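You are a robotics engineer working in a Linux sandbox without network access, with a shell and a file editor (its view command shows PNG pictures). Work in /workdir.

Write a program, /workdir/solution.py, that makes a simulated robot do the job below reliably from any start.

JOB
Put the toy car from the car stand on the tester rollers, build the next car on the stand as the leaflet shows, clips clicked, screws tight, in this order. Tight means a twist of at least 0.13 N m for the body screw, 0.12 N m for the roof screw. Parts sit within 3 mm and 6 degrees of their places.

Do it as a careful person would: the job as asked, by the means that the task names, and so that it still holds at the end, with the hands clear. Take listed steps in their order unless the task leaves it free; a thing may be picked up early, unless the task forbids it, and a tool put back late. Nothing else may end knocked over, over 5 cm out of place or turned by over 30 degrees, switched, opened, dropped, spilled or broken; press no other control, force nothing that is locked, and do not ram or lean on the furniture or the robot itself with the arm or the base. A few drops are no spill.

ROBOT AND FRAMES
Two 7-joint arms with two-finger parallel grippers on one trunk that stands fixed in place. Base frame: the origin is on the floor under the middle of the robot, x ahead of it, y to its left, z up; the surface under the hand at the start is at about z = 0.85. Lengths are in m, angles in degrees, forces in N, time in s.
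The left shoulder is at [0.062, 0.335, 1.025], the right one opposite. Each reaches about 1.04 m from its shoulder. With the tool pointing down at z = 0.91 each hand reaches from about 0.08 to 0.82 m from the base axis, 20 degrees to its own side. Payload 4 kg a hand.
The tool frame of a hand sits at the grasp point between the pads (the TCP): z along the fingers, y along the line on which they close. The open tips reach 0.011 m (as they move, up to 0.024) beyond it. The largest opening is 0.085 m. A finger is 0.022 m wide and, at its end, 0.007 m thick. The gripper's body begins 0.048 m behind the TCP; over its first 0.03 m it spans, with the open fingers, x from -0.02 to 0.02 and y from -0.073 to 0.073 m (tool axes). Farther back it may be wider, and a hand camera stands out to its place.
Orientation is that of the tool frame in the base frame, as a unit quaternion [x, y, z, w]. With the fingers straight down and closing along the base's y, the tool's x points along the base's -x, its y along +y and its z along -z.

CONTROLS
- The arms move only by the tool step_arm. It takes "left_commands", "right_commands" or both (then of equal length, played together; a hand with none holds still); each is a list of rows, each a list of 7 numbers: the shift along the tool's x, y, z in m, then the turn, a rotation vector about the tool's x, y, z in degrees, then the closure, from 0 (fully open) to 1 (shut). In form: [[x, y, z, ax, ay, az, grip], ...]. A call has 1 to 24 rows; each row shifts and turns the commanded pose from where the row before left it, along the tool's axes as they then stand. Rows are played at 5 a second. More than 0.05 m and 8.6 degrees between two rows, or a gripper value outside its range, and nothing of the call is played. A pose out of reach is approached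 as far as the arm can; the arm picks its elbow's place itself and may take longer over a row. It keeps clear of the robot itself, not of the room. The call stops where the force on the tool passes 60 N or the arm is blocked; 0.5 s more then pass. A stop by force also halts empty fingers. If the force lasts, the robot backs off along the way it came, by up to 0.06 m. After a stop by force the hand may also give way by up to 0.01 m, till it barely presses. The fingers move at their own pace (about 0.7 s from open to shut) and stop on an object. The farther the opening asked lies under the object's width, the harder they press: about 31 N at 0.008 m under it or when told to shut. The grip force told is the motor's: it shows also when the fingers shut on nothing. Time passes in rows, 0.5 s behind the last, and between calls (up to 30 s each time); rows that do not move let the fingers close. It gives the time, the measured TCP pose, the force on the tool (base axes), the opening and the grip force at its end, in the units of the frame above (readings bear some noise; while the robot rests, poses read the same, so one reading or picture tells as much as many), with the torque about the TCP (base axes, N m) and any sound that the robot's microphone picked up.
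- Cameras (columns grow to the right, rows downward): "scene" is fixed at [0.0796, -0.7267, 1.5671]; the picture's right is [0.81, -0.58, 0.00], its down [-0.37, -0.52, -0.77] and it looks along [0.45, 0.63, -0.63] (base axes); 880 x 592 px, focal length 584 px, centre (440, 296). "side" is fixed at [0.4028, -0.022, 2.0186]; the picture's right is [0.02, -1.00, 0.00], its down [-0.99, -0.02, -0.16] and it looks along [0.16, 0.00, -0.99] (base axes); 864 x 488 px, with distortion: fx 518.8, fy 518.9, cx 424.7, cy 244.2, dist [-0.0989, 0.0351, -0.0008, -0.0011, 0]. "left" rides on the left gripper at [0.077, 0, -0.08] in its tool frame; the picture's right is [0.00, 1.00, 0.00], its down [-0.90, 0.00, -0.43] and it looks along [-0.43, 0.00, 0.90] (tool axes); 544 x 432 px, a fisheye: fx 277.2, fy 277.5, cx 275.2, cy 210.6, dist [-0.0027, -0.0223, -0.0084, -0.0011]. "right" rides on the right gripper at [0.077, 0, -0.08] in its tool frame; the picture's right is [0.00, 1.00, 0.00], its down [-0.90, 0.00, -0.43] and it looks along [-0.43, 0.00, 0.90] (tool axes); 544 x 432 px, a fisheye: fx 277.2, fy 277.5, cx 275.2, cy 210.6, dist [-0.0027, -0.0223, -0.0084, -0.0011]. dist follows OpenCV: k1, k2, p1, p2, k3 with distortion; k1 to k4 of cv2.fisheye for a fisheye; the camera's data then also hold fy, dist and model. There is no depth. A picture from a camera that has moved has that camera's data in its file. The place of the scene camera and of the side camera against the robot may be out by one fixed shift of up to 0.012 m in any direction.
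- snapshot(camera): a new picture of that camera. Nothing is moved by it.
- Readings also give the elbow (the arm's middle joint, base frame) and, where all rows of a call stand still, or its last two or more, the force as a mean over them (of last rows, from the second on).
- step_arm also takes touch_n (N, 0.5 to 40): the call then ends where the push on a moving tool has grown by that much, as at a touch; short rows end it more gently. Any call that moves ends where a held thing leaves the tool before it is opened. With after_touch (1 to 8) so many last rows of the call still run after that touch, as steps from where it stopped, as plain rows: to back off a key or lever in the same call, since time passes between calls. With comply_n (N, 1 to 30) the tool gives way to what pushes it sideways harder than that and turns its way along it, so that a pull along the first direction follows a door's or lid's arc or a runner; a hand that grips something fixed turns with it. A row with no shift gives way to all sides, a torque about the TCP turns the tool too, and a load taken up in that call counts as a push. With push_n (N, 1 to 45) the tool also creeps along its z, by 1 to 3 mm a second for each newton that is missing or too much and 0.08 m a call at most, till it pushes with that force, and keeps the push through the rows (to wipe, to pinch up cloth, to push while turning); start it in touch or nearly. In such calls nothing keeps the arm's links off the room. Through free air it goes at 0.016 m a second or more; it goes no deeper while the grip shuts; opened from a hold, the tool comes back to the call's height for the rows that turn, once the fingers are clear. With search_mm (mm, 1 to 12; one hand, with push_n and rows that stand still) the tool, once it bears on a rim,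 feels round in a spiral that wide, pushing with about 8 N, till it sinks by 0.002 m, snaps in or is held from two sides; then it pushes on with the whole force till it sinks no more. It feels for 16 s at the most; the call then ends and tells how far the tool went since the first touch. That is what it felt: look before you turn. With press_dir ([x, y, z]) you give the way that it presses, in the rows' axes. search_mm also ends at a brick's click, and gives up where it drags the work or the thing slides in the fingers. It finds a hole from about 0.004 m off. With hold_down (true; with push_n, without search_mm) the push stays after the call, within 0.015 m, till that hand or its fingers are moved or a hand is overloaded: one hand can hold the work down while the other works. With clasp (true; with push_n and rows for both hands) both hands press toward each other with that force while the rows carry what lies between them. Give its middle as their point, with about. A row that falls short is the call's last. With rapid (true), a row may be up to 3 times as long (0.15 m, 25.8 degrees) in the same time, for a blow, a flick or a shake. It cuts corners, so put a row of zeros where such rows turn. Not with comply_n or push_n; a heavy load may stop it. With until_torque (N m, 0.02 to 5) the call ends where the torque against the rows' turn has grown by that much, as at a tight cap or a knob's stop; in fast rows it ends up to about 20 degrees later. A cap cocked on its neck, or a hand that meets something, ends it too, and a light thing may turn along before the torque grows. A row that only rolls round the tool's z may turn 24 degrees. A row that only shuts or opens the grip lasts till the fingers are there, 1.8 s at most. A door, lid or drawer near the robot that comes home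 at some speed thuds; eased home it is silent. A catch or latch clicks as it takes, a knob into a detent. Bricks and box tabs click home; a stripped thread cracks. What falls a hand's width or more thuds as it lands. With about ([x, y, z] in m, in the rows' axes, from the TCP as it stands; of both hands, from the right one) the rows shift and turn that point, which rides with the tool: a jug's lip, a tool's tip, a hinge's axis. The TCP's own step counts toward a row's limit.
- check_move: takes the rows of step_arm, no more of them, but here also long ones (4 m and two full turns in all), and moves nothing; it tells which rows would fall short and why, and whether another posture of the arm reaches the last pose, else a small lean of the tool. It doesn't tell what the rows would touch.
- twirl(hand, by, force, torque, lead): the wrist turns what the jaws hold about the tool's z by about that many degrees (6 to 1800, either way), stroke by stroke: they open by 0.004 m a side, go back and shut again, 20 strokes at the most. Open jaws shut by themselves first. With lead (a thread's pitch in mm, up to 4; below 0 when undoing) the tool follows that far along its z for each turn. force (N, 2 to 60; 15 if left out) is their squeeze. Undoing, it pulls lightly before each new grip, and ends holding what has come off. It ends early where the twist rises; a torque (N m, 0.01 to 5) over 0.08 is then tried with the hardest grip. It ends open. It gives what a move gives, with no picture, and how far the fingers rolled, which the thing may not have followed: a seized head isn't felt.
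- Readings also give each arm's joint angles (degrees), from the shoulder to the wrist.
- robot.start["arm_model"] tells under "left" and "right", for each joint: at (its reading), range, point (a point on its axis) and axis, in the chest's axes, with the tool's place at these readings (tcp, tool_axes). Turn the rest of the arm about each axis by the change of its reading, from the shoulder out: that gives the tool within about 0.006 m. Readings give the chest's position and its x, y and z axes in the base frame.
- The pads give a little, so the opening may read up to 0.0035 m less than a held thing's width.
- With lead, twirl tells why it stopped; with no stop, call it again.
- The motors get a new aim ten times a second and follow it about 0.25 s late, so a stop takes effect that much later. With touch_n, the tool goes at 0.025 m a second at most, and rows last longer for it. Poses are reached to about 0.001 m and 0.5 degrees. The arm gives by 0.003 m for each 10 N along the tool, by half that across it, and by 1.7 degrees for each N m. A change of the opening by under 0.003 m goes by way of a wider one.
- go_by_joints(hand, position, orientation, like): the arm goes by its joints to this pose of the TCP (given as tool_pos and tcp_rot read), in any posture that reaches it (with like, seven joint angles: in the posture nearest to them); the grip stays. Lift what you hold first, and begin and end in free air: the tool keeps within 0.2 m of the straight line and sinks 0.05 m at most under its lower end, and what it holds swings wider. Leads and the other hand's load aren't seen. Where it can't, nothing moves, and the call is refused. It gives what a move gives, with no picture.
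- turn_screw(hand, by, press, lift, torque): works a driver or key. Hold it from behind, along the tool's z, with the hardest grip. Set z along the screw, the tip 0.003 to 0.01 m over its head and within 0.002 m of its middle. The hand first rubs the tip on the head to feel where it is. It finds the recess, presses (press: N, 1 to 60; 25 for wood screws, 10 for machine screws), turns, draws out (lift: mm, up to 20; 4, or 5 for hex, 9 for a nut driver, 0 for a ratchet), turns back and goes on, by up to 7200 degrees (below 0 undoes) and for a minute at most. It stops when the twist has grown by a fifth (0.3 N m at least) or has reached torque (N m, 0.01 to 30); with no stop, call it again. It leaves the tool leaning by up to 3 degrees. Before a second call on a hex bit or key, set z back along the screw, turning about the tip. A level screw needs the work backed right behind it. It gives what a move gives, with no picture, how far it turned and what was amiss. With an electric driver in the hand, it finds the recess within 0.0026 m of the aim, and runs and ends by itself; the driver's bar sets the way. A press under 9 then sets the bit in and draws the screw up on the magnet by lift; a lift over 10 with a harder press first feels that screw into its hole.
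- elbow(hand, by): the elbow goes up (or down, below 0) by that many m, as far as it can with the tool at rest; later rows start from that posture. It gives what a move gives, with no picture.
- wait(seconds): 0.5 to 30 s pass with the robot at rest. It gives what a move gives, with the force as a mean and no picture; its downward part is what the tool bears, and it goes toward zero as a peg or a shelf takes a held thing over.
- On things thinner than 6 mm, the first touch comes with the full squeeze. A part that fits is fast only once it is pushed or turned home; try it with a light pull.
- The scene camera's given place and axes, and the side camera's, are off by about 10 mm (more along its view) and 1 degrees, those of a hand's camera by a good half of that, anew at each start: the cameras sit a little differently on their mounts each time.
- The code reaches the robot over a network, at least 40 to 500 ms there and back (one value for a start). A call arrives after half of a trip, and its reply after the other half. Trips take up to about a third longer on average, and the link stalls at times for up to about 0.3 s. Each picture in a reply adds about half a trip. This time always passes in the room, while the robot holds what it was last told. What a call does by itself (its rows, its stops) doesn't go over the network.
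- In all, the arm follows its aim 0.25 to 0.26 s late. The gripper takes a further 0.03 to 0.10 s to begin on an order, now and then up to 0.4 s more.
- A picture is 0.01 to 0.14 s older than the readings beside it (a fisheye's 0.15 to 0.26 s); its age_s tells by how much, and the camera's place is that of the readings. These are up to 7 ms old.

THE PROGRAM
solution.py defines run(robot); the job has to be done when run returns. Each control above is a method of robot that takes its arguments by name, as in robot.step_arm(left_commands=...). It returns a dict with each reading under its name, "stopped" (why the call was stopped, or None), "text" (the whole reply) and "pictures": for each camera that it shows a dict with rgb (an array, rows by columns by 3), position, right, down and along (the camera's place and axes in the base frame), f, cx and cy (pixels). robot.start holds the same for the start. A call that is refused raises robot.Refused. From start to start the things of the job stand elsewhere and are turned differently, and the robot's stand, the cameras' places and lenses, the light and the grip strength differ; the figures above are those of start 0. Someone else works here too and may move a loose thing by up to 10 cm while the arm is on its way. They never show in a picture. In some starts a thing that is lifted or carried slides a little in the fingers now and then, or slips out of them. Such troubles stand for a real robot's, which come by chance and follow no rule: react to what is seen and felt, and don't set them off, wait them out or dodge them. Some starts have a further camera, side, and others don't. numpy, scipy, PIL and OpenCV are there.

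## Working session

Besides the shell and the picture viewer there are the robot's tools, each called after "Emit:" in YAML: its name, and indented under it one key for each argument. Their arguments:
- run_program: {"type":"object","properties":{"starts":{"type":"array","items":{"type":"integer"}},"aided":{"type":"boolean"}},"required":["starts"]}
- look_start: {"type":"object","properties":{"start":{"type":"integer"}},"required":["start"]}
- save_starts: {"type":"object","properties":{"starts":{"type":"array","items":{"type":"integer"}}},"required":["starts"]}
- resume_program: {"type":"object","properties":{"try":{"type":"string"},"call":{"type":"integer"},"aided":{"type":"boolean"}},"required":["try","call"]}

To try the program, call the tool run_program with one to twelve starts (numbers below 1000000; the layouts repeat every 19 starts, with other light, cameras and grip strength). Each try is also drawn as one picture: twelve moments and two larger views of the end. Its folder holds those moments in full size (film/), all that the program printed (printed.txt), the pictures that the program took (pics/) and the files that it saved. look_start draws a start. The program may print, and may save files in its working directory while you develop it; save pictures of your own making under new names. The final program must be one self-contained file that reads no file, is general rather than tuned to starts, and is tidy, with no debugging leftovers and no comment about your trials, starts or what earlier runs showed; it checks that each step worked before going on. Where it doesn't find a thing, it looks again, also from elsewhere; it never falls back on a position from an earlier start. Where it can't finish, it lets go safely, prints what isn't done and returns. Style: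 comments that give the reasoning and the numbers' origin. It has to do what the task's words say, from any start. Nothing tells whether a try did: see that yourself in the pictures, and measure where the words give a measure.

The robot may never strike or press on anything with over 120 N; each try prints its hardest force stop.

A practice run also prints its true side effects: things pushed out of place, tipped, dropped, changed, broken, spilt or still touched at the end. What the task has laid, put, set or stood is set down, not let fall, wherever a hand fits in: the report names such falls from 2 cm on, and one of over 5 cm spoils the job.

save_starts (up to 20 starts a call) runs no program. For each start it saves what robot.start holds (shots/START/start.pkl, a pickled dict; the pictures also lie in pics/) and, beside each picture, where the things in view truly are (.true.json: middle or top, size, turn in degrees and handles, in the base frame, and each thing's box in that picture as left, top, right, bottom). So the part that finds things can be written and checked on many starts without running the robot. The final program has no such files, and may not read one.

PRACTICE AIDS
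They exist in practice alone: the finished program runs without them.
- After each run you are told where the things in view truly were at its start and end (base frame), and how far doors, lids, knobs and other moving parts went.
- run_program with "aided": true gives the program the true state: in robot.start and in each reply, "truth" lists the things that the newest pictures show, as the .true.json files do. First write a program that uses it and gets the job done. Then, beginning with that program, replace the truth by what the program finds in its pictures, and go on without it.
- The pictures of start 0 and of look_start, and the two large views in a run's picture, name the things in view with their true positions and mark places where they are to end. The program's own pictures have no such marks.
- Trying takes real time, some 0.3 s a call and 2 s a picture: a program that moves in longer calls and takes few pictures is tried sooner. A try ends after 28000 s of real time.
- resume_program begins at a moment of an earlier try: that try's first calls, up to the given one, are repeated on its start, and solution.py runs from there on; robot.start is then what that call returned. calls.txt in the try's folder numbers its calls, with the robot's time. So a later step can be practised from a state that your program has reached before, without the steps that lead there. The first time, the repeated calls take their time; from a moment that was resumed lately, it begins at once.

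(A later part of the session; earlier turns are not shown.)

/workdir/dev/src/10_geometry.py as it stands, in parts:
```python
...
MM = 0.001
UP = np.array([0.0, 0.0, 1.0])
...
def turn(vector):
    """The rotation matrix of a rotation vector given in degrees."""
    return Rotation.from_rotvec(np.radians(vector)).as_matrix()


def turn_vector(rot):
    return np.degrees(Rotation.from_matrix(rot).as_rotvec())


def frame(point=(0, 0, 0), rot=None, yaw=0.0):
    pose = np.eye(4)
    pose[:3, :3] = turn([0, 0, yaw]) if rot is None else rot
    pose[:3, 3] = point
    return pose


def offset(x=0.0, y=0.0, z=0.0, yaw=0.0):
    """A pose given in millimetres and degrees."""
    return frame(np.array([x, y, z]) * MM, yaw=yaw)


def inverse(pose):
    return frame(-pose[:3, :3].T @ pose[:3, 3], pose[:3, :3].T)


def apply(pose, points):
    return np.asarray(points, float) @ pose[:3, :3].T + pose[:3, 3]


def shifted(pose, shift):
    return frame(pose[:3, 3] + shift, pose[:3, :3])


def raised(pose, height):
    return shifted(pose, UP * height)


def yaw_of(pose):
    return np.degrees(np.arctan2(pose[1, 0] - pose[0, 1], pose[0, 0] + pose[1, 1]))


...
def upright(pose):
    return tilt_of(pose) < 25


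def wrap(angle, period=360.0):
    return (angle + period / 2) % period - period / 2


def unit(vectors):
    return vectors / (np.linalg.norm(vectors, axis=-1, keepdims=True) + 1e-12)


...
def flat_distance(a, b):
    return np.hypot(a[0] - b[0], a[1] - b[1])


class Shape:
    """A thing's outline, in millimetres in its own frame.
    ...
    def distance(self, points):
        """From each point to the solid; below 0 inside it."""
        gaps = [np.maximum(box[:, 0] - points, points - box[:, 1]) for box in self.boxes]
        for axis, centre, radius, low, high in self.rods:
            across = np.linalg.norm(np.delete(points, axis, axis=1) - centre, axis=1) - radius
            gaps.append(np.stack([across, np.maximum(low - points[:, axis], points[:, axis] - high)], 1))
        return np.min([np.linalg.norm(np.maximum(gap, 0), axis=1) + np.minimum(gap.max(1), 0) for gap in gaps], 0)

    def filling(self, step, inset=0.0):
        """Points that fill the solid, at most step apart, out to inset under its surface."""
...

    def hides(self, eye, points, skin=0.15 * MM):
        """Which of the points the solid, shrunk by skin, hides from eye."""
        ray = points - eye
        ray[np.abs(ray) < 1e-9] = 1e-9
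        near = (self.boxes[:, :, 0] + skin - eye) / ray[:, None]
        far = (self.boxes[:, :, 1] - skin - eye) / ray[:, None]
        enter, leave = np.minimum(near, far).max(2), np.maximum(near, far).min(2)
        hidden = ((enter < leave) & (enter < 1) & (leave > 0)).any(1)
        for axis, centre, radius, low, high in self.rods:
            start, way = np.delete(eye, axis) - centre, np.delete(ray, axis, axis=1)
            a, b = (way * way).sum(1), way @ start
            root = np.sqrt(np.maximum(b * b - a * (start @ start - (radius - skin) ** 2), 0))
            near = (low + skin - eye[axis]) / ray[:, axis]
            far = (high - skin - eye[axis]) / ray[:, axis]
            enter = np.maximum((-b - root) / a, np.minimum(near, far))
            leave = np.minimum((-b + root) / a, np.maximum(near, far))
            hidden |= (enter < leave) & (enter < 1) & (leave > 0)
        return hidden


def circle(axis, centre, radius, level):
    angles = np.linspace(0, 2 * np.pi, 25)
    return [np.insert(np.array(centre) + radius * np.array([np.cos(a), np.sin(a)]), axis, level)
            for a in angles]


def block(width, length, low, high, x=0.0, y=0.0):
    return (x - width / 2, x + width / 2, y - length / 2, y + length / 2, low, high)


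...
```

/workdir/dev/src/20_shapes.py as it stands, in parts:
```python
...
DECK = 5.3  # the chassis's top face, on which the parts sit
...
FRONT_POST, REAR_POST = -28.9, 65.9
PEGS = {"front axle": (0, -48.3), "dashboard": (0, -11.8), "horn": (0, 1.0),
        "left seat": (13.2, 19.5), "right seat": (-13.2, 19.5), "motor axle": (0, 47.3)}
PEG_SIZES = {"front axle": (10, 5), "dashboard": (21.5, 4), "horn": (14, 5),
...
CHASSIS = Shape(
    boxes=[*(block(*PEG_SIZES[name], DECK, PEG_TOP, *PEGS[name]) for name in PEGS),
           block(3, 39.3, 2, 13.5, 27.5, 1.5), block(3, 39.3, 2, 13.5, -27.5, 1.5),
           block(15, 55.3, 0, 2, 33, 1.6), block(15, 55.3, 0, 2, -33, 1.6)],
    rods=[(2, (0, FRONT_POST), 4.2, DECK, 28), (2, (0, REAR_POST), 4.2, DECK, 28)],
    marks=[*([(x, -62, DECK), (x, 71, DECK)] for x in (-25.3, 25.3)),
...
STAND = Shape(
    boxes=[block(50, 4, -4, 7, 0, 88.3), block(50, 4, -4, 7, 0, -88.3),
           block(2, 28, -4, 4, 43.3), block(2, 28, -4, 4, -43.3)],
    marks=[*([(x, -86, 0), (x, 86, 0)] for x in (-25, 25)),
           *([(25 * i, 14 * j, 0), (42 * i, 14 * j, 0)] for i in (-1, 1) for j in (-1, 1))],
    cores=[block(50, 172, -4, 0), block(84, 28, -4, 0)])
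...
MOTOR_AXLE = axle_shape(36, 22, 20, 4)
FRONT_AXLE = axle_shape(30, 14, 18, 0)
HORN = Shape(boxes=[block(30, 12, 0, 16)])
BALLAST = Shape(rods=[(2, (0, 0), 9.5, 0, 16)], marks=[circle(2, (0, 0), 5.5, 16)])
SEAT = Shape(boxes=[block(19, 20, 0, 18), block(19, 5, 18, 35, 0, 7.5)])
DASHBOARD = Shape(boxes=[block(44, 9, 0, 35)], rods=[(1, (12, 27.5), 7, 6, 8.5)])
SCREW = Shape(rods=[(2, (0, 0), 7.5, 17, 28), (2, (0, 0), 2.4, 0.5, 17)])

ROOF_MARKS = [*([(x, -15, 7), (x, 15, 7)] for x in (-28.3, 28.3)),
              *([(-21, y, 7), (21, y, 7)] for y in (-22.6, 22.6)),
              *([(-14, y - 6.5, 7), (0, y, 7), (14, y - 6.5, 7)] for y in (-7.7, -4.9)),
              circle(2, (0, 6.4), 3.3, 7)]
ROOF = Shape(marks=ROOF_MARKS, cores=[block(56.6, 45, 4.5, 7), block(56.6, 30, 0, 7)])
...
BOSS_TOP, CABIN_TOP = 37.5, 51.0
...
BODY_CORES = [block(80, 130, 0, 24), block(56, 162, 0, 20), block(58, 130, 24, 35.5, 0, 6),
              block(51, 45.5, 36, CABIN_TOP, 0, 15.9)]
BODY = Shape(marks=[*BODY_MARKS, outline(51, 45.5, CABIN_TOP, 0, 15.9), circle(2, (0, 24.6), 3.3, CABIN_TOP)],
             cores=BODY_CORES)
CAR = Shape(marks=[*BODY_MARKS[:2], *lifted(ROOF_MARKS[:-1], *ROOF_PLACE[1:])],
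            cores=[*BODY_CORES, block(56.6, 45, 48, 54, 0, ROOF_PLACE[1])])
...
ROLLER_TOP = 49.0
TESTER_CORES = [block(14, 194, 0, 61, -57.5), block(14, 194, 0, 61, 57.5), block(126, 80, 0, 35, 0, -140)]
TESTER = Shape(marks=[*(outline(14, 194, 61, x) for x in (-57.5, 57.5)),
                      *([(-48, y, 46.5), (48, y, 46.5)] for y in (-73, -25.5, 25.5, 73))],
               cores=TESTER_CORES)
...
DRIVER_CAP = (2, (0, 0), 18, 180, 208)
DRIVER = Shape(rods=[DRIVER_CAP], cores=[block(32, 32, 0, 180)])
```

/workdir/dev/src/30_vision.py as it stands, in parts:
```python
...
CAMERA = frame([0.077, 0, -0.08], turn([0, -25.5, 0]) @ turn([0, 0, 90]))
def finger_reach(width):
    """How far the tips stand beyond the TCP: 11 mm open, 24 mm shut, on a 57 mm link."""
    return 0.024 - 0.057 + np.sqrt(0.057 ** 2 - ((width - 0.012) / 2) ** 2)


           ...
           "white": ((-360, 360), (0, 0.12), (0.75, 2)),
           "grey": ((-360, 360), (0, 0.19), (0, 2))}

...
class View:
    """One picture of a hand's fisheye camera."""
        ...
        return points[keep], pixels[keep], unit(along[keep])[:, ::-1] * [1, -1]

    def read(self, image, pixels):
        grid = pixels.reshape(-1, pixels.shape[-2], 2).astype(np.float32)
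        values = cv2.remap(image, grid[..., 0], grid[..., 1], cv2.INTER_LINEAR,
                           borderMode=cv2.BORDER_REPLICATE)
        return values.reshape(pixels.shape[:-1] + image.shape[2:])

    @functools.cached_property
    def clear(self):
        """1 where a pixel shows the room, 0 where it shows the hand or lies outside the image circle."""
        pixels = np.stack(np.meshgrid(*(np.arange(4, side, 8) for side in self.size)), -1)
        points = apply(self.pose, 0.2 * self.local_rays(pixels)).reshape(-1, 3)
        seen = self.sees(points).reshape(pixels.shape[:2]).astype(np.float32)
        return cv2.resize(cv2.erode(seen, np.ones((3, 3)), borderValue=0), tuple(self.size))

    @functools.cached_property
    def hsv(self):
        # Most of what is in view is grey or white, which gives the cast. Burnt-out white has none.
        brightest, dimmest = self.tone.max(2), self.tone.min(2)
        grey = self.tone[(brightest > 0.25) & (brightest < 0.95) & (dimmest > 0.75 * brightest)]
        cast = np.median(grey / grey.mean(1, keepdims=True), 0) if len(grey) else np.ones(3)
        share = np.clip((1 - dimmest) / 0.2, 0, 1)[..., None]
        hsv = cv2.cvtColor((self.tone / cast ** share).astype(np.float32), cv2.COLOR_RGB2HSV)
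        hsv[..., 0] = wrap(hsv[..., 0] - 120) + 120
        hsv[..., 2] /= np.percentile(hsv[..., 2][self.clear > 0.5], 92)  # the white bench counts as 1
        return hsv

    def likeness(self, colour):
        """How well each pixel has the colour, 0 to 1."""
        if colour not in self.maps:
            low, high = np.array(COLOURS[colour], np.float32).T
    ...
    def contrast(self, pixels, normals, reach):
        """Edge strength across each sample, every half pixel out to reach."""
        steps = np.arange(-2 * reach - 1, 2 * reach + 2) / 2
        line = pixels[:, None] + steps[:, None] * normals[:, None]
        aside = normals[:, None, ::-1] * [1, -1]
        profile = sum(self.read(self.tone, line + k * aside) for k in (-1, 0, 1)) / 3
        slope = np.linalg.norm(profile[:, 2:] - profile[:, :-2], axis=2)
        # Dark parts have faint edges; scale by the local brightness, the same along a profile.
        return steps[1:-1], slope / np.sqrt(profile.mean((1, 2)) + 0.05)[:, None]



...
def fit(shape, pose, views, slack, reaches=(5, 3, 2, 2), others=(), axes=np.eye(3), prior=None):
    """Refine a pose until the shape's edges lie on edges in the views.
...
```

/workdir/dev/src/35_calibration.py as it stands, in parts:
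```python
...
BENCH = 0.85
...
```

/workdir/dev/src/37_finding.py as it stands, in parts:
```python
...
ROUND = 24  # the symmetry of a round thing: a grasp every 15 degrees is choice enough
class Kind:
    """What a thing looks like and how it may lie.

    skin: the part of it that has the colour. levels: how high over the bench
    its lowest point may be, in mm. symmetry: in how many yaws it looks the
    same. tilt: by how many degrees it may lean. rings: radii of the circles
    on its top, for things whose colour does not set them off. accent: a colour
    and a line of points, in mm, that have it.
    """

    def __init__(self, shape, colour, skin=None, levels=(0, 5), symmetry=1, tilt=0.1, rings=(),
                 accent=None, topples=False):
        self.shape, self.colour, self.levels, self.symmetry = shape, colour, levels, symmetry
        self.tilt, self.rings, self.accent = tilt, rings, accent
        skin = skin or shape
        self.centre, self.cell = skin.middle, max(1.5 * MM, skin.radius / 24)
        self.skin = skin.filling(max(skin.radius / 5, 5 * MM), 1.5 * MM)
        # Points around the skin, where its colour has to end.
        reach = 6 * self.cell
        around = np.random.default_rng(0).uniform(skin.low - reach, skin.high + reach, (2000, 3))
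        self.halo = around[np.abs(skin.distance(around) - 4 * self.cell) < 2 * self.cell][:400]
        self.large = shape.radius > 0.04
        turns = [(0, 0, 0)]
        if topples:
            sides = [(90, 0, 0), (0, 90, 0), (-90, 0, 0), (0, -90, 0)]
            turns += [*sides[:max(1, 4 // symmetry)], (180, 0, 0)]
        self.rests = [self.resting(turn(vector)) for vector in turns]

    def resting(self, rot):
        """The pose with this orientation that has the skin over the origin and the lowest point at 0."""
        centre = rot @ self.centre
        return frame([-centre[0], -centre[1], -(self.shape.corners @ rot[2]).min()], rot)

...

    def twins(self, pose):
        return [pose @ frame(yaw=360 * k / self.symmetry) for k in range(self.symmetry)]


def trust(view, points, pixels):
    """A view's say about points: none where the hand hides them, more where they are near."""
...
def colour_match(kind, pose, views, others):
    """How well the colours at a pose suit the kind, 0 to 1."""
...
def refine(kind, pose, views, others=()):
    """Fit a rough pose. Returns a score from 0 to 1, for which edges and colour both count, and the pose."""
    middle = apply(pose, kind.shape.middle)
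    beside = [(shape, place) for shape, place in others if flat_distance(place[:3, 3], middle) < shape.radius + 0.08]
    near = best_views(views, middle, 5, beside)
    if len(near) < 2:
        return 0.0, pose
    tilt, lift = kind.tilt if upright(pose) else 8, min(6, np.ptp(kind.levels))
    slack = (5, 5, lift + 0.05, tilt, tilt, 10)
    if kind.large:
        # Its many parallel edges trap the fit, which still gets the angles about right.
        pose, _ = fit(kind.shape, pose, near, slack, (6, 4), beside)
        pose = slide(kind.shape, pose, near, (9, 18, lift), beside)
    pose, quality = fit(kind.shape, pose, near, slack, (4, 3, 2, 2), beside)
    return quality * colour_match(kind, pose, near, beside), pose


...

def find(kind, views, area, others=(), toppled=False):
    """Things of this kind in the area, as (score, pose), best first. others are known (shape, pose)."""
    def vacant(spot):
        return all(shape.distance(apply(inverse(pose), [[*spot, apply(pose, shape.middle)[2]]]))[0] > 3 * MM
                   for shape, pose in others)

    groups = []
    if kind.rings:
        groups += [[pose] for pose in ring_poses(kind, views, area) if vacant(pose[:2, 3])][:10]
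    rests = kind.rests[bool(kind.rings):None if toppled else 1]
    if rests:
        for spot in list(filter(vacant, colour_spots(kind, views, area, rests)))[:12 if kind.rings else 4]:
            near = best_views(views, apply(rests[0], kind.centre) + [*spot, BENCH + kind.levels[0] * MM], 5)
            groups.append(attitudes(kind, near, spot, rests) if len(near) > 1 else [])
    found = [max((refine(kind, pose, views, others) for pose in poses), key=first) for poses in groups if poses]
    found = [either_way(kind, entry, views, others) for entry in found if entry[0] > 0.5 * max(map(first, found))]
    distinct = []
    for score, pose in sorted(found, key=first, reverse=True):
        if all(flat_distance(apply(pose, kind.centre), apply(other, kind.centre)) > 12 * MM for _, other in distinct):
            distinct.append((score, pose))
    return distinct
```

```bash
cd /workdir; tail -32 runs/006_start10/log.txt | cut -c1-200; ls pics | head -30
```

```text
#42 l step  [ 500.4  300.6 1099. ] yaw54.9 [ 0.2 -0. ] F [-0.3, 1.4, 0.0] T [0.03, 0.04, -0.03] w 85.0 0.0
#43 l step  [609.4 253.1 993.5] yaw55.0 [ 24.1 -16.7] F [0.5, 0.2, 0.8] T [-0.01, 0.04, 0.05] w 85.0 0.0
#45 l step  [ 500.3  302.2 1099.4] yaw54.9 [-0.1 -0.1] F [-0.1, -0.2, 0.6] T [-0.02, 0.03, 0.03] w 85.0 0.0
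#46 l step  [ 301.   550.5 1150.5] yaw120.1 [0.2 0. ] F [-0.5, 0.5, -0.3] T [0.01, -0.01, 0.02] w 85.0 0.0
#47 r step  [ 447.9 -101.2 1151.1] yaw-179.8 [0.1 0. ] F [0.2, 0.4, 0.3] T [0.02, 0.01, 0.0] w 85.2 0.0
#48 r step  [ 598.6  -13.2 1102.5] yaw-179.8 [ -0. -45.] F [0.8, -0.3, 0.4] T [-0.02, 0.01, -0.02] w 85.2 0.0
#49 r step  [ 797.4  -13.1 1032.6] yaw-179.8 [ -0.  -44.9] F [0.4, -0.6, 0.3] T [0.04, -0.03, 0.02] w 85.2 0.1
#51 r step  [ 847.7  -12.2 1001.3] yaw-179.6 [  0. -45.] F [-0.5, -0.8, 1.0] T [0.0, -0.03, 0.02] w 85.2 0.1
#53 r step  [ 719.4  -12.5 1052.5] yaw-179.8 [ -0.  -45.1] F [-0.3, -0.6, 0.8] T [0.0, 0.01, -0.03] w 85.2 0.1
#55 r step  [646.  309.8 999.3] yaw-124.8 [ 37.  -25.8] F [0.5, 0.3, 0.9] T [-0.04, 0.05, 0.05] w 85.2 0.1
#57 r step {'touch_n': 5} [645.4 309.6 946.1] yaw-124.9 [ 37.1 -25.9] F [-0.6, -0.1, -0.4] T [-0.01, -0.01, 0.03] w 85.2 0.1
#59 r step  [645.8 309.3 948.6] yaw-124.9 [ 37.3 -25.9] F [-0.8, -0.4, 2.2] T [0.0, -0.03, -0.04] w 56.2 37.2
#61 r step  [ 644.4  307.5 1006.7] yaw-124.9 [ 37.  -25.8] F [0.2, 0.2, -1.0] T [0.02, -0.01, 0.0] w 56.2 37.2
  TRUE toy car [0.634, 0.293, 0.973] -34.0 0 [0.945, 1.0]
#63 r wait {'seconds': 1} [ 644.7  307.5 1006.9] yaw-124.9 [ 37.  -25.8] F [-0.5, -0.7, -1.9] T [-0.01, 0.01, -0.01] w 56.2 37.5
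#64 r step  [ 852.8  -12.3 1030.1] yaw-179.6 [  0.3 -45. ] F [0.5, 0.1, -2.3] T [0.0, -0.03, -0.01] w 56.2 36.9
  TRUE toy car [0.834, -0.013, 0.997] -89.0 0 [0.969, 1.024]
#66 r step {'touch_n': 3} [852.8 -12.8 968. ] yaw-180.0 [  0.4 -45.4] F [0.7, 0.5, -0.3] T [0.03, -0.02, -0.02] w 56.2 36.3 stopped in row 24 (right hand): the force on the tool changed by as much as 
  TRUE toy car [0.835, -0.013, 0.934] -89.0 0 [0.907, 0.962]
#68 r step  [852.  -12.6 968.1] yaw-179.9 [  0.2 -44.9] F [0.3, -1.3, 0.2] T [-0.02, 0.01, -0.01] w 75.3 0.2
#69 r step  [ 852.1  -12.7 1027.9] yaw-179.9 [  0.2 -44.9] F [0.0, 0.0, 0.1] T [-0.01, -0.01, -0.01] w 75.3 0.0
  TRUE toy car [0.834, -0.013, 0.934] -89.0 0 [0.907, 0.962]
#71 r step  [ 450.8  -98.2 1152.3] yaw-179.8 [-0.3  0.1] F [0.7, -1.0, 0.5] T [0.03, -0.03, -0.02] w 75.3 0.2
#72 r step  [ 298.1 -549.3 1155. ] yaw-120.1 [-0.3  0.5] F [-0.1, 0.7, 0.3] T [0.02, 0.02, 0.0] w 75.3 0.2
#73 l step  [ 500.2  302.7 1098.4] yaw144.9 [0.1 0.3] F [-0.7, 0.0, 0.7] T [-0.01, 0.0, -0.01] w 85.0 0.1
#74 l step  [607.9 314.  941.8] yaw145.3 [-14.3 -20.7] F [-0.4, -0.4, 0.3] T [0.03, 0.01, 0.01] w 85.0 0.0
#76 l step  [633.1 287.2 950.5] yaw-124.9 [0.8 0. ] F [0.3, -0.3, -0.6] T [0.0, 0.01, -0.02] w 85.0 0.1
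#78 l step  [ 500.1  300.8 1099.9] yaw54.7 [0.1 0.1] F [-1.0, 0.1, -1.0] T [-0.02, -0.03, 0.02] w 85.0 0.0
#79 l step  [622.2 270.1 953.3] yaw55.1 [ 19.9 -13.7] F [0.2, 0.2, 0.6] T [-0.01, 0.03, 0.02] w 85.0 0.1
#81 l step  [638.9 295.5 959.6] yaw54.9 [-0.2  0.3] F [-0.5, 0.0, 1.0] T [0.04, 0.03, 0.05] w 85.0 0.1
#83 l step  [ 501.1  300.5 1100.3] yaw145.1 [ 0.1 -0.1] F [0.9, 0.1, -0.4] T [-0.01, -0.01, -0.01] w 85.0 0.0
#84 l step  [ 501.6  300.7 1100.2] yaw144.9 [ 0.1 -0. ] F [0.1, 0.1, 0.2] T [-0.01, 0.01, -0.03] w 85.0 0.1
```

```bash
cd /workdir; grep -n "ERR\|==\|snap\b.*heard\|heard" runs/016_start10/log.txt | cut -c1-170 | head -50; grep -n "ERR\|==\|heard\|inhand" runs/012_start10/log.txt | cut -c1-170 | head -50; grep -h " w [0-9.]* [23][0-9]\.[0-9]" runs/012_start10/log.txt runs/016_start10/log.txt | sed 's/.* w \([0-9.]*\) .*/\1/' | uniq | tr '\n' ' '
```

```text
1:== seat
25:  ERR [1.  0.6 6.5]
29:#284 l  {'touch_n': 8} [641.4 322.8 938.2] y146.0 [ 0.2 -0.1] F [-1.7, -0.1, 4.9] Tz -0.02 w 4.8 34.9 heard: snap
30:  ERR [ 0.6  1.3 -1.2]
32:  ERR [ 1.   1.7 -1.3]
40:== dash
54:#302 l  {'touch_n': 8} [630.6 283.  932.8] y56.1 [ 0.2 -0.1] F [-1.7, 0.3, 5.0] Tz 0.01 w 43.8 37.6 heard: snap
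55:  ERR [ 0.2 -0.1 -0.9]
57:  ERR [ 0.3 -0.1 -0.8]
77:== body
94:  ERR [-0.9  0.1  0.2] y-0.2 t0.2
96:  ERR [-0.9  0.3  0.1] y-0.1 t0.3
98:  ERR [-0.7  2.3 -0.2] y-0.2 t1.0
100:  ERR [-0.6  2.9 -0.5] y-0.3 t1.5
118:== rear screw
141:  ERR [-0.6  0.1 -2.1]
162:== front screw
183:  ERR [ 0.3 -0.4  3.7]
296:== roof
311:#483 r  {'touch_n': 4} [646.  301.5 956.8] y-127.3 [ 36.7 -26.4] F [-0.4, -0.4, 0.2] Tz -0.02 w 56.5 37.4 heard: snap TOUCH
312:  ERR [-0.4 -0.3  0.2] y-0.1 t0.5
314:  ERR [-0.1  0.4 -0. ] y-0.0 t0.9
316:  ERR [-0.2  0.4 -0.1] y0.2 t1.0
332:== roof screw
352:  ERR [-0.1  0.1  4. ]
11:== motor axle
33:chassis [637.7 290.7 888.1] y-34.7 t0.0 0.52 inhand shift [-0.9 -0.   0.1] 0.56
36:#139 l  {'touch_n': 8} [664.4 330.4 930.2] y55.7 [ 0.  -0.3] F [-0.3, 0.3, 0.9] Tz 0.01 w 35.9 37.5 heard: snap TOUCH
37:  ERR [-0.4  0.7 -0.6]
39:  ERR [-0.   0.5 -0.6]
46:== front axle
69:chassis [637.6 291.  888. ] y-34.5 t0.0 0.66 inhand shift [-0.5 -0.  -0.1] 0.6
71:#167 l  {'touch_n': 8} [610.1 251.  924.6] y55.7 [ 0.1 -0.1] F [-1.7, 0.5, 6.9] Tz -0.01 w 29.9 37.7 heard: snap
72:  ERR [ 0.3  0.1 -0.6]
74:  ERR [ 0.7  0.2 -0.7]
81:== horn
104:chassis [636.1 291.2 887.9] y-34.5 t0.0 0.56 inhand shift [-1.1 -0.  -0. ] 0.7
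108:#197 l  {'touch_n': 8} [635.9 292.1 922. ] y55.7 [-0.2 -0.4] F [-0.9, 0.8, 7.4] Tz 0.0 w 30.3 37.8 heard: snap
109:  ERR [-0.5 -0.7 -0.3]
111:  ERR [-0.6 -0.5 -0.3]
118:== ballast
140:chassis [635.3 291.3 888. ] y-34.3 t0.0 0.66 inhand shift [-0.7  0.1 -0. ] 0.73
145:  ERR [ 0.1 -0.2 -0.6]
147:  ERR [ 0.2 -0.2 -0.6]
154:== seat
175:chassis [635.5 291.9 888.2] y-34.5 t0.0 0.53 inhand shift [-2.  0. -0.] 0.45
179:#254 l  {'touch_n': 8} [661.3 307.8 938.4] y145.1 [-0.3 -0.1] F [-0.2, -0.3, 3.5] Tz 0.02 w 5.1 35.3 heard: snap
180:  ERR [ 0.5  1.2 -1.7]
182:  ERR [ 0.7  1.5 -1.8]
35.9 29.9 30.3 17.7 5.1 4.8 43.8 51.7 0.1 14.8 56.5 14.3 
```

```bash
cd /workdir; cp -r dev/src dev/src_old0; python3 - <<'E'
import re
def sub(f,a,b):
    s=open(f).read(); assert s.count(a)==1,(f,a,s.count(a)); open(f,'w').write(s.replace(a,b))
g='dev/src/10_geometry.py'
sub(g,'''    def hides(self, eye''','''    @functools.cached_property
    def crust(self):
        """Points all over the solid's surface."""
        points = self.filling(4 * MM)
        return points[self.distance(points) > -MM]

    def gap(self, pose, points, far=0.03):
        """How near the points come to the solid at pose; far at the most."""
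        local = apply(inverse(pose), points)
        near = local[((local > self.low - far) & (local < self.high + far)).all(1)]
        return self.distance(near).min(initial=far)

    def lowest(self, pose):
        return apply(pose, self.corners)[:, 2].min()

    def hides(self, eye''')
f='dev/src/37_finding.py'
sub(f,'''    and a line of points, in mm, that have it.
    """

    def __init__(self, shape, colour, skin=None, levels=(0, 5), symmetry=1, tilt=0.1, rings=(),
                 accent=None, topples=False):''','''    and a line of points, in mm, that have it. falls: the turns, as rotation
    vectors, by which it may have toppled.
    """

    def __init__(self, shape, colour, skin=None, levels=(0, 5), symmetry=1, tilt=0.1, rings=(),
                 accent=None, falls=()):''')
sub(f,'''        turns = [(0, 0, 0)]
        if topples:
            sides = [(90, 0, 0), (0, 90, 0), (-90, 0, 0), (0, -90, 0)]
            turns += [*sides[:max(1, 4 // symmetry)], (180, 0, 0)]
        self.rests = [self.resting(turn(vector)) for vector in turns]
''','''        self.rests = [self.resting(turn(vector)) for vector in [(0, 0, 0), *falls]]
''')
sub(f,'''    def twins(self, pose):
        return [''','''    def twins(self, pose):
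        """All poses that look like this one."""
        if self.symmetry == ROUND and abs(pose[2, 2]) < 0.9:
            pose = pose @ frame(yaw=-np.degrees(np.arctan2(pose[2, 0], pose[2, 1])))  # x level, as in its rest
        return [''')
sub(f,'''    pose, quality = fit(kind.shape, pose, near, slack, (4, 3, 2, 2), beside)
    return quality * colour_match(kind, pose, near, beside), pose
''','''    # A toppled thing may also lean on something, so its fit starts from several angles.
    nods = [(0, 0, 0)] if upright(pose) else [(0, 0, 0), (0, 0, 12), (0, 0, -12),
                                              *(sign * 12 * unit(np.cross(UP, pose[:3, 2])) for sign in (1, -1))]
    starts = [frame(middle, turn(nod)) @ frame(-middle) @ pose for nod in nods]
    fits = [fit(kind.shape, start, near, slack, (4, 3, 2, 2), beside) for start in starts]
    return max(((quality * colour_match(kind, pose, near, beside), pose) for pose, quality in fits), key=first)
''')
sub(f,'''def find(kind, views, area, others=(), toppled=False):''','''def find(kind, views, area, others=()):''')
sub(f,'''    rests = kind.rests[bool(kind.rings):None if toppled else 1]''','''    rests = kind.rests[1:] if kind.rings else kind.rests''')
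v='dev/src/30_vision.py'
sub(v,'''           "grey": (''','''           "bare": ((-360, 360), (0, 0.19), (0.42, 2)),
           "grey": (''')
sub(v,'''[:, None]



def find_edges''','''[:, None]


def find_edges''')
s='dev/src/20_shapes.py'
sub(s,'''SCREW = Shape(rods=[(2, (0, 0), 7.5, 17, 28), (2, (0, 0), 2.4, 0.5, 17)])
''','''SHANK = 17.0
SCREW_HEAD = (2, (0, 0), 7.5, SHANK, 28)
SCREW = Shape(rods=[SCREW_HEAD, (2, (0, 0), 2.4, 0.2, SHANK)])
''')
E
cat > dev/src/40_arm.py <<'E'

# ----------------------------------------------------------------------------
# Moving an arm.
# ----------------------------------------------------------------------------

FULL_OPENING = 0.085
WRIST = 0.31  # from the TCP back to the wrist's centre (arm_model)
UPPER_ARM, FOREARM = 0.421, 0.314
STRETCH = 0.722  # shoulder to wrist: 0.735 with the elbow straight, less a margin
POINTING_DOWN = np.diag([-1.0, 1.0, -1.0])
FINGER_HALF = 10.7  # half a finger's width, in mm


class Trouble(Exception):
    """A step went wrong; the caller looks again or gives up."""


def hand_pose(point, yaw, lean=0.0):
    """The tool pointing down, turned by yaw, then leaning its tips toward its camera's side."""
    return frame(point, turn([0, 0, yaw]) @ POINTING_DOWN @ turn([0, lean, 0]))


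def lean_and_yaw(pose):
    """Split a tool's orientation into a lean (a level rotation vector) and a yaw."""
    axis = np.cross(-UP, pose[:3, 2])
    lean = unit(axis) * np.degrees(np.arctan2(np.linalg.norm(axis), -pose[2, 2]))
    return lean, yaw_of(turn(-lean) @ pose[:3, :3] @ POINTING_DOWN)


def viewpoint(target, distance, yaw, slant):
    """The tool pose whose camera looks at target from distance, slant degrees off the plumb."""
    tool = hand_pose((0, 0, 0), yaw, 25.5 - slant)
    camera = tool @ CAMERA
    return shifted(tool, np.asarray(target) - distance * camera[:3, 2] - camera[:3, 3])


@functools.cache
def hand_solid(width):
    """The room that the hand takes, its fingers width mm apart.

    A finger is 6.5 mm thick at its end and twice that from 5.5 mm up. Linkage,
    wrist and camera are known less well and get some millimetres to spare.
    """
    inner, tip = width / 2, finger_reach(width * MM) / MM
    fingers = [(-FINGER_HALF, FINGER_HALF, *sorted([side * inner, side * (inner + thick)]), tip - 45, tip - back)
               for side in (-1, 1) for thick, back in ((6.5, 0), (13.3, 5.5))]
    span = min(inner + 45, 75)
    return Shape(cores=[*fingers, (-20, 20, -span, span, -80, tip - 38), (20, 105, -40, 40, -115, -55)],
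                 rods=[(2, (0, 0), 50, -360, -75)])


class Arm:
    def __init__(self, robot, side):
        self.robot, self.side = robot, side
        self.sign = 1 if side == "left" else -1
        self.shoulder = np.array([0.062, 0.335 * self.sign, 1.025])
        # Beside the bench's work area, where the other hand never goes.
        self.park = hand_pose((0.3, 0.55 * self.sign, 1.15), 120 * self.sign)
        self.reply = robot.start
        self.aim = self.tool  # the commanded pose, which rows are counted from
        self.closure = 0.0
        self.mount = None  # the camera's error, once it is calibrated
        self.load, self.hold = None, None  # the part in the fingers, and its pose in the tool frame
        self.heard = ""
        self.refused = []  # poses that proved to be out of reach

    @property
    def tool(self):
        return frame(self.reply[self.side + "_tool_pos"],
                     Rotation.from_quat(self.reply[self.side + "_tcp_rot"]).as_matrix())

    @property
    def width(self):
        return self.reply[self.side + "_gripper_width"]

    def call(self, control, **arguments):
        try:
            reply = getattr(self.robot, control)(**arguments)
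        except self.robot.Refused as refusal:
            raise Trouble(f"{control} was refused: {refusal}") from refusal
        self.heard += " ".join(line for line in reply["text"].splitlines() if line.startswith("heard"))
        if self.side + "_tool_pos" in reply:
            self.reply = reply
        return reply

    def heading(self, point):
        return np.degrees(np.arctan2(point[1] - self.shoulder[1], point[0] - self.shoulder[0]))

    def roll(self, pose):
        """The tool's yaw against the arm's heading, 0 to 360: the last joint's ends lie at both."""
        return (lean_and_yaw(pose)[1] - self.heading(pose[:3, 3] - WRIST * pose[:3, 2])) % 360

    def extends_to(self, pose):
        """Whether elbow and wrist allow the pose. The wrist bends by 120 degrees at the most."""
        line = pose[:3, 3] - WRIST * pose[:3, 2] - self.shoulder
        length = np.linalg.norm(line)
        if not 0.26 < length < STRETCH:
            return False
        angle = np.arccos((length ** 2 + FOREARM ** 2 - UPPER_ARM ** 2) / (2 * length * FOREARM))
        forearm = turn(unit(np.cross(UP, line)) * np.degrees(angle)) @ unit(line)
        return forearm @ pose[:3, 2] > np.cos(np.radians(112))

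    def reaches(self, pose):
        trunk_gap = np.linalg.norm(apply(pose, [(0.1, 0, -0.08), (0, 0, -WRIST)])[:, :2], axis=1).min()
        return (self.extends_to(pose) and trunk_gap > 0.18 and 20 < self.roll(pose) < 340
                and not any(np.linalg.norm((pose - bad)[:3] * [0.1, 0.1, 0.1, 1]) < 0.04 for bad in self.refused))

    def drawn_in(self, pose):
        """A high pose, moved toward the shoulder if it is too far out."""
        inward = unit((self.shoulder - pose[:3, 3] + WRIST * pose[:3, 2]) * [1, 1, 0])
        return next(filter(self.extends_to, (shifted(pose, inward * k * 0.01) for k in range(20))), pose)

    def path(self, poses, step):
        """Rows through the poses, eased at both ends, never rolling across the last joint's gap."""
        knots = []
        for pose in poses:
            lean, yaw = lean_and_yaw(pose)
            knots.append([*pose[:3, 3], *lean, wrap(yaw - self.roll(pose)) + self.roll(pose)])
        knots = np.array(knots)
        legs = np.diff(knots, axis=0)
        # Rows may hold 50 mm and 8.6 degrees.
        cost = np.maximum(np.linalg.norm(legs[:, :3], axis=1) / step, np.linalg.norm(legs[:, 3:], axis=1) / 8)
        marks = np.concatenate([[0], np.cumsum(cost + 1e-6)])
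        pace = np.ones(int(np.ceil(marks[-1])))
        if step > 0.005 and marks[-1] > 1:
            pace = np.concatenate([[0.5], pace[1:], [0.5, 0.2]])
        at = np.cumsum(pace) / pace.sum() * marks[-1]
        rows = np.stack([np.interp(at, marks, column) for column in knots.T], 1)
        return [frame(row[:3], turn(row[3:6]) @ hand_pose(row[:3], row[6])[:3, :3]) for row in rows]

    def _play(self, poses, **options):
        """Play absolute poses as rows. Returns whether a touch that was asked for stopped them."""
        for start in range(0, len(poses), 24):
            chain = [self.aim, *poses[start:start + 24]]
            steps = [inverse(a) @ b for a, b in zip(chain, chain[1:])]
            rows = [[*map(float, s[:3, 3]), *map(float, turn_vector(s[:3, :3])), self.closure] for s in steps]
            reply = self.call("step_arm", **{self.side + "_commands": rows}, **options)
            self.aim = chain[-1]
            if "out of reach" in reply["text"]:
                self.aim = self.tool
                self.refused.append(poses[-1])
                raise Trouble("a pose is out of reach")
            if reply["stopped"]:
                self.aim = self._stopping_place(chain)
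            if self.load and self.width < 2 * MM:
                raise Trouble("it slipped out of the fingers")
            if reply["stopped"] and not options:
                raise Trouble(f"the move was stopped: {reply['stopped']}")
            if reply["stopped"]:
                return True
        return False

    def _stopping_place(self, chain):
        """After a stop the commanded pose lies on the rows' line, as far along as the tool got."""
        tool = self.tool
        between = [frame(a[:3, 3] + share * (b - a)[:3, 3],
                         a[:3, :3] @ turn(share * turn_vector(a[:3, :3].T @ b[:3, :3])))
                   for a, b in zip(chain, chain[1:]) for share in np.linspace(0, 1, 11)]
        misses = [np.linalg.norm((pose - tool)[:3] * [0.1, 0.1, 0.1, 1]) for pose in between]
        return between[int(np.argmin(misses))] if min(misses) < 3 * MM else tool

    def move(self, *goals, step=0.045, rest=False):
        """Move through the goals. Pictures are up to 0.26 s old, so the hand rests before one."""
        self._play(self.path([self.aim, *goals], step) + [goals[-1]] * (2 if rest else 0))

    def rise(self, height, rest=False):
        self.move(raised(self.aim, height), step=0.015, rest=rest)

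    def feel(self, depth, force, step=0.002):
        """Go down slowly until the push has grown by force. Returns whether it has."""
        return self._play(self.path([self.aim, raised(self.aim, -depth)], step), touch_n=force)

    def settle(self, goal, within=0.5 * MM, tries=3):
        """Reach a pose closely. The joints stick by about 1 mm; a dying wiggle frees them."""
        wiggle = [frame(goal[:3, 3] + 1.2 * MM * size, goal[:3, :3] @ turn([0.3 * size] * 3))
                  for size in np.linspace(1, 0, 9) * (-1) ** np.arange(9)]
        for _ in range(tries):
            self._play(self.path([self.aim, goal], 0.015) + wiggle)
            tool = self.tool
            if flat_distance(tool[:3, 3], goal[:3, 3]) < within and abs(tool[2, 3] - goal[2, 3]) < 2 * within:
                return
            # Most of what is left is an offset of the commanded pose: count rows from there.
            self.aim = frame(goal[:3, 3] + 0.75 * (tool - goal)[:3, 3],
                             turn(0.75 * turn_vector(tool[:3, :3] @ goal[:3, :3].T)) @ goal[:3, :3])

    def set_opening(self, width):
        """The opening for the moves to come."""
        self.closure = float(np.clip(1 - width / FULL_OPENING, 0, 1))

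    def open_to(self, width):
        self.set_opening(width)
        self._play([self.aim])

    def ratchet(self, angle, squeezed, torque):
        """Grip, roll by angle, let go and roll back, as often as fits into one call.

        Returns how far it rolled, or 0 if the twist grew by torque.
        """
        count = int(np.ceil(angle / 24))  # a row that only rolls may turn 24 degrees
        rows = [[0, 0, 0, 0, 0, roll, closure]
                for closure, way in ((1 - squeezed / FULL_OPENING, 1), (self.closure, -1))
                for roll in (0, *[way * angle / count] * count, 0)]
        strokes = 24 // len(rows)
        if not self.call("step_arm", **{self.side + "_commands": rows * strokes}, until_torque=torque)["stopped"]:
            return angle * strokes
        self.aim = self.tool
        self._play([self.aim])
        return 0

    def look(self):
        reply = self.call("snapshot", camera=self.side)
        mount = np.eye(4) if self.mount is None else self.mount
        return View(reply["pictures"][self.side], self.tool[:3, 3], self.width, mount)
E
cat > dev/src/50_parts.py <<'E'

# ----------------------------------------------------------------------------
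# The parts: how they look, where the fingers take them and where they go.
# ----------------------------------------------------------------------------

class Grasp:
    """A way to hold a part.

    tips: the middle of the finger ends in the part's frame, in mm. yaw: 90 and
    270 close along the part's x, 0 and 180 along its y. width and opening are
    in mm. cost: how much worse it is than the best, in mm of clearance.
    """

    def __init__(self, tips, yaw, lean, width, opening, cost=0.0, rest=np.eye(4)):
        tool = inverse(rest) @ hand_pose(np.array(tips) * MM, yaw, lean) @ frame(-UP * finger_reach(width * MM))
        self.hold = inverse(tool)
        self.width, self.opening, self.cost = width, opening, cost


def grasps(tips, yaws, width, opening, cost=0.0, leans=(0,)):
    """Grasps in several yaws and leans. A leaning finger's corner reaches lower than its middle."""
    return [Grasp(np.add(tips, (0, 0, FINGER_HALF * abs(np.sin(np.radians(lean))))), yaw, lean, width, opening,
                  cost + abs(lean) / 6) for yaw in yaws for lean in leans]


def toppled_grasps(kind, bulk):
    """Grasps on the bulk of a part that lies on its side or stands on its head.

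    One that leans by 60 degrees toward the part's foot leans by 30 the other way
    once the part is stood up, and either way the hand stays clear of the bench.
    """
    found = []
    for rest in kind.rests[1:]:
        centre = apply(rest, bulk.middle) / MM
        footward = np.degrees(np.arctan2(-rest[1, 2], -rest[0, 2]))
        for heading, lean in itertools.product((footward, footward + 180), (0, 45, 60)):
            way, across = turn([0, 0, heading]).T[:2]
            sine, cosine = np.sin(np.radians(lean)), np.cos(np.radians(lean))
            width = np.ptp(apply(rest, bulk.corners) @ across) / MM
            # The pads' lower corner goes 6 mm under the bulk's middle, and 7 mm of the part stay free.
            free = (apply(rest, kind.shape.corners) / MM - centre) @ way
            tips = centre + way * (min(7.5, free.max() - 7) if lean else 0)
            tips[2] = max(centre[2] - 6, 1.8) + FINGER_HALF * sine
            found.append(Grasp(tips, heading + 180, lean, round(width), round(width) + 10, 8 + cosine, rest))
    return found


class Thing:
    """Something on the bench; pose is None until it is found. area is where to search."""

    def __init__(self, name, kind, area):
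        self.name, self.kind, self.shape, self.area = name, kind, kind.shape, area
        self.pose = None
        self.fixed = False  # in its place for good


PARTS_AREA = (0.235, 0.67, -0.56, 0.45)  # the front of the bench, as far as the hands can pick from it


class Part(Thing):
    """Something that goes to place, a pose in the frame of the thing base.

    entry: for how many mm of its way down it can catch on something. missed:
    it has caught if it stops that many mm high. push: the force, in N, that
    seats it. clips: whether it has to click. sweep: by how many degrees to either
    side the fingers have room to turn it, if it is a screw.
    """

    def __init__(self, name, kind, ways, base, place, entry=9, missed=4.5, push=8, clips=False, sweep=0,
                 area=PARTS_AREA):
        super().__init__(name, kind, area)
        self.grasps, self.base, self.place = ways, base, offset(*place)
        self.entry, self.missed, self.push, self.clips, self.sweep = entry * MM, missed * MM, push, clips, sweep
        self.bumps = np.zeros((0, 3))  # where a finger may have come down on something unseen

    @property
    def goal(self):
        return self.base.pose @ self.place


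SIDES = [(90, 0, 0), (0, 90, 0), (-90, 0, 0), (0, -90, 0)]
ACROSS, ALONG = (90, 270), (0, 180)
STAND_TOP = BENCH + 37.3 * MM


def fixtures():
    """The tester, the driver and the stand."""
    return (Thing("tester", Kind(TESTER, "teal", Shape(cores=TESTER_CORES), (0, 0)), (0.6, 1.0, -0.35, 0.2)),
            Thing("driver", Kind(DRIVER, "orange", Shape(rods=[DRIVER_CAP]), (0, 0), ROUND), (0.5, 0.85, -0.5, 0.05)),
            Thing("stand", Kind(STAND, "grey"), None))


def steps(tester, stand):
    """The old car, then the new one's parts in the leaflet's order."""
    # Car, body and roof are taken with the hand leaning rearward: so the right arm reaches tester and stand.
    rearward = dict(yaws=[270], leans=(45, 52), cost=-7.5)
    old_car = Part("old car", Kind(CAR, "blue", Shape(cores=BODY_CORES[:3]), (36, 44)),
                   grasps((0, 31.5, 40.7), width=56, opening=75, **rearward),
                   tester, (0, 0, ROLLER_TOP + 8), entry=10, missed=5, push=3, area=(0.5, 0.8, 0.0, 0.42))
    chassis = Part("chassis", Kind(CHASSIS, "dark", levels=(0, 16), tilt=5),
                   grasps((0, 1.5, 3.5), ACROSS, 57, 74, leans=(0, 10, -10)),
                   stand, (0, 0, 0), entry=7, missed=2.3, push=5)

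    def clipped(name, kind, ways):
        return Part(name, kind, ways, chassis, (*PEGS[name], DECK), clips=True)

    # The fingers have room between an axle's block and its wheels only for their thin ends.
    motor_axle = clipped("motor axle", Kind(MOTOR_AXLE, "orange", Shape(cores=[block(36, 22, 0, 20)]), (0, 8)),
                         grasps((0, 0, 14.5), ACROSS, 36, 42, leans=(0, 12, -12)))
    wheels = Shape(cores=[block(10, 26, 0, 18, x) for x in (-36, 36)])
    front_axle = clipped("front axle", Kind(FRONT_AXLE, "black", wheels, (0, 8), symmetry=2),
                         grasps((0, 0, 12.3), [90], 30, 36, leans=(0, 12, -12)))

    kind = Kind(HORN, "green", symmetry=2, falls=SIDES[:2])
    horn = clipped("horn", kind, [*grasps((0, 0, 6.5), [90], 30, 40, leans=(0, 12, -12)),
                                  *grasps((0, 0, 10.5), [90], 30, 40, cost=5),
                                  *grasps((0, 0, 10.5), [0], 12, 22, cost=5), *toppled_grasps(kind, HORN)])
    kind = Kind(BALLAST, "grey", levels=(0, 4), symmetry=ROUND, rings=(9.5, 5.5),
                accent=("dark", circle(2, (0, 0), 2, 16.1)[::4]), falls=SIDES[:1])
    ballast = Part("ballast ring", kind, [*grasps((0, 2, 5), [90], 18, 30),
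                                          *grasps((0, 0, 10), [90], 18, 30, cost=5), *toppled_grasps(kind, BALLAST)],
                   chassis, (0, FRONT_POST, DECK), entry=23, missed=6)
    kind = Kind(SEAT, "tan", falls=SIDES)
    ways = [*grasps((0, 7.5, 22), ALONG, 5, 16, leans=(0, 12, -12)), *grasps((0, 0, 10), ACROSS, 19, 30, cost=6),
            *toppled_grasps(kind, SEAT)]
    seats = [clipped(name, kind, ways) for name in ("left seat", "right seat")]
    slab = Shape(cores=[block(44, 9, 0, 35)])
    kind = Kind(DASHBOARD, "brown", slab, accent=("dark", circle(1, (12, 27.5), 3, 8.6)[::4]), falls=SIDES)
    dashboard = clipped("dashboard", kind, [*grasps((0, 0, 18), ACROSS, 44, 54, leans=(0, 12, -12)),
                                            *grasps((-7, 0, 25), ALONG, 9, 20, cost=6), *toppled_grasps(kind, slab)])

    body = Part("body", Kind(BODY, "blue", levels=(0, 8)),
                [*grasps((0, 20.4, 39.5), width=52, opening=66, **rearward),
                 *grasps((0, 15.9, 42), ACROSS, 52, 66, cost=3)],
                chassis, (0, 0, 3.0), entry=30, missed=3)
    roof = Part("roof", Kind(ROOF, "red", levels=(0, 18)),
                [*grasps((0, 7.8, -2.9), width=56, opening=70, **rearward),
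                 *grasps((0, 0, 1.5), ACROSS, 56, 70, cost=3)],
                body, ROOF_PLACE, entry=7, missed=2.3, clips=True)

    def screw(name, kind, base, y, top, sweep):
        ways = [*grasps((0, 0, 21), [90], 15, 28, leans=(0, 12, -12)),
                *toppled_grasps(kind, Shape(rods=[SCREW_HEAD]))]
        return Part(name, kind, ways, base, (0, y, top - SHANK + THREAD), entry=13, missed=6, push=4, sweep=sweep)

    head = dict(skin=Shape(rods=[SCREW_HEAD]), levels=(0, 4), symmetry=ROUND, falls=[SIDES[0], (180, 0, 0)])
    yellow = Kind(SCREW, "yellow", **head)
    white = Kind(SCREW, "grey", rings=(7.5,), accent=("white", circle(2, (0, 0), 4, 28.1)[::4]), **head)
    # The cabin, 22 mm behind the front screw and 27 mm before the rear one, limits the fingers' sweep.
    return [old_car, chassis, motor_axle, front_axle, horn, ballast, *seats, dashboard, body,
            screw("front body screw", yellow, body, FRONT_POST, BOSS_TOP, 30),
            screw("rear body screw", yellow, body, REAR_POST, BOSS_TOP, 45),
            roof, screw("roof screw", white, roof, ROOF_HOLE, 7, 72)]
E
python3 - <<'E'
def sub(f,a,b):
    s=open(f).read(); assert s.count(a)==1,(f,a,s.count(a)); open(f,'w').write(s.replace(a,b))
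s='/workdir/dev/src/20_shapes.py'
sub(s,'''SHANK = 17.0
''','''SHANK = 17.0
THREAD = 4.0  # a screw's head stands this much high when its thread first touches; the pitch is 1 mm
''')
sub(s,'''ROOF_MARKS = [''','''ROOF_HOLE = 6.4
ROOF_MARKS = [''')
sub(s,'circle(2, (0, 6.4), 3.3, 7)','circle(2, (0, ROOF_HOLE), 3.3, 7)')
sub(s,'"left seat": (13.2, 19.5), "right seat": (-13.2, 19.5)','"left seat": (13.2, 20.5), "right seat": (-13.2, 20.5)')
E
```

```text
(no output)
```

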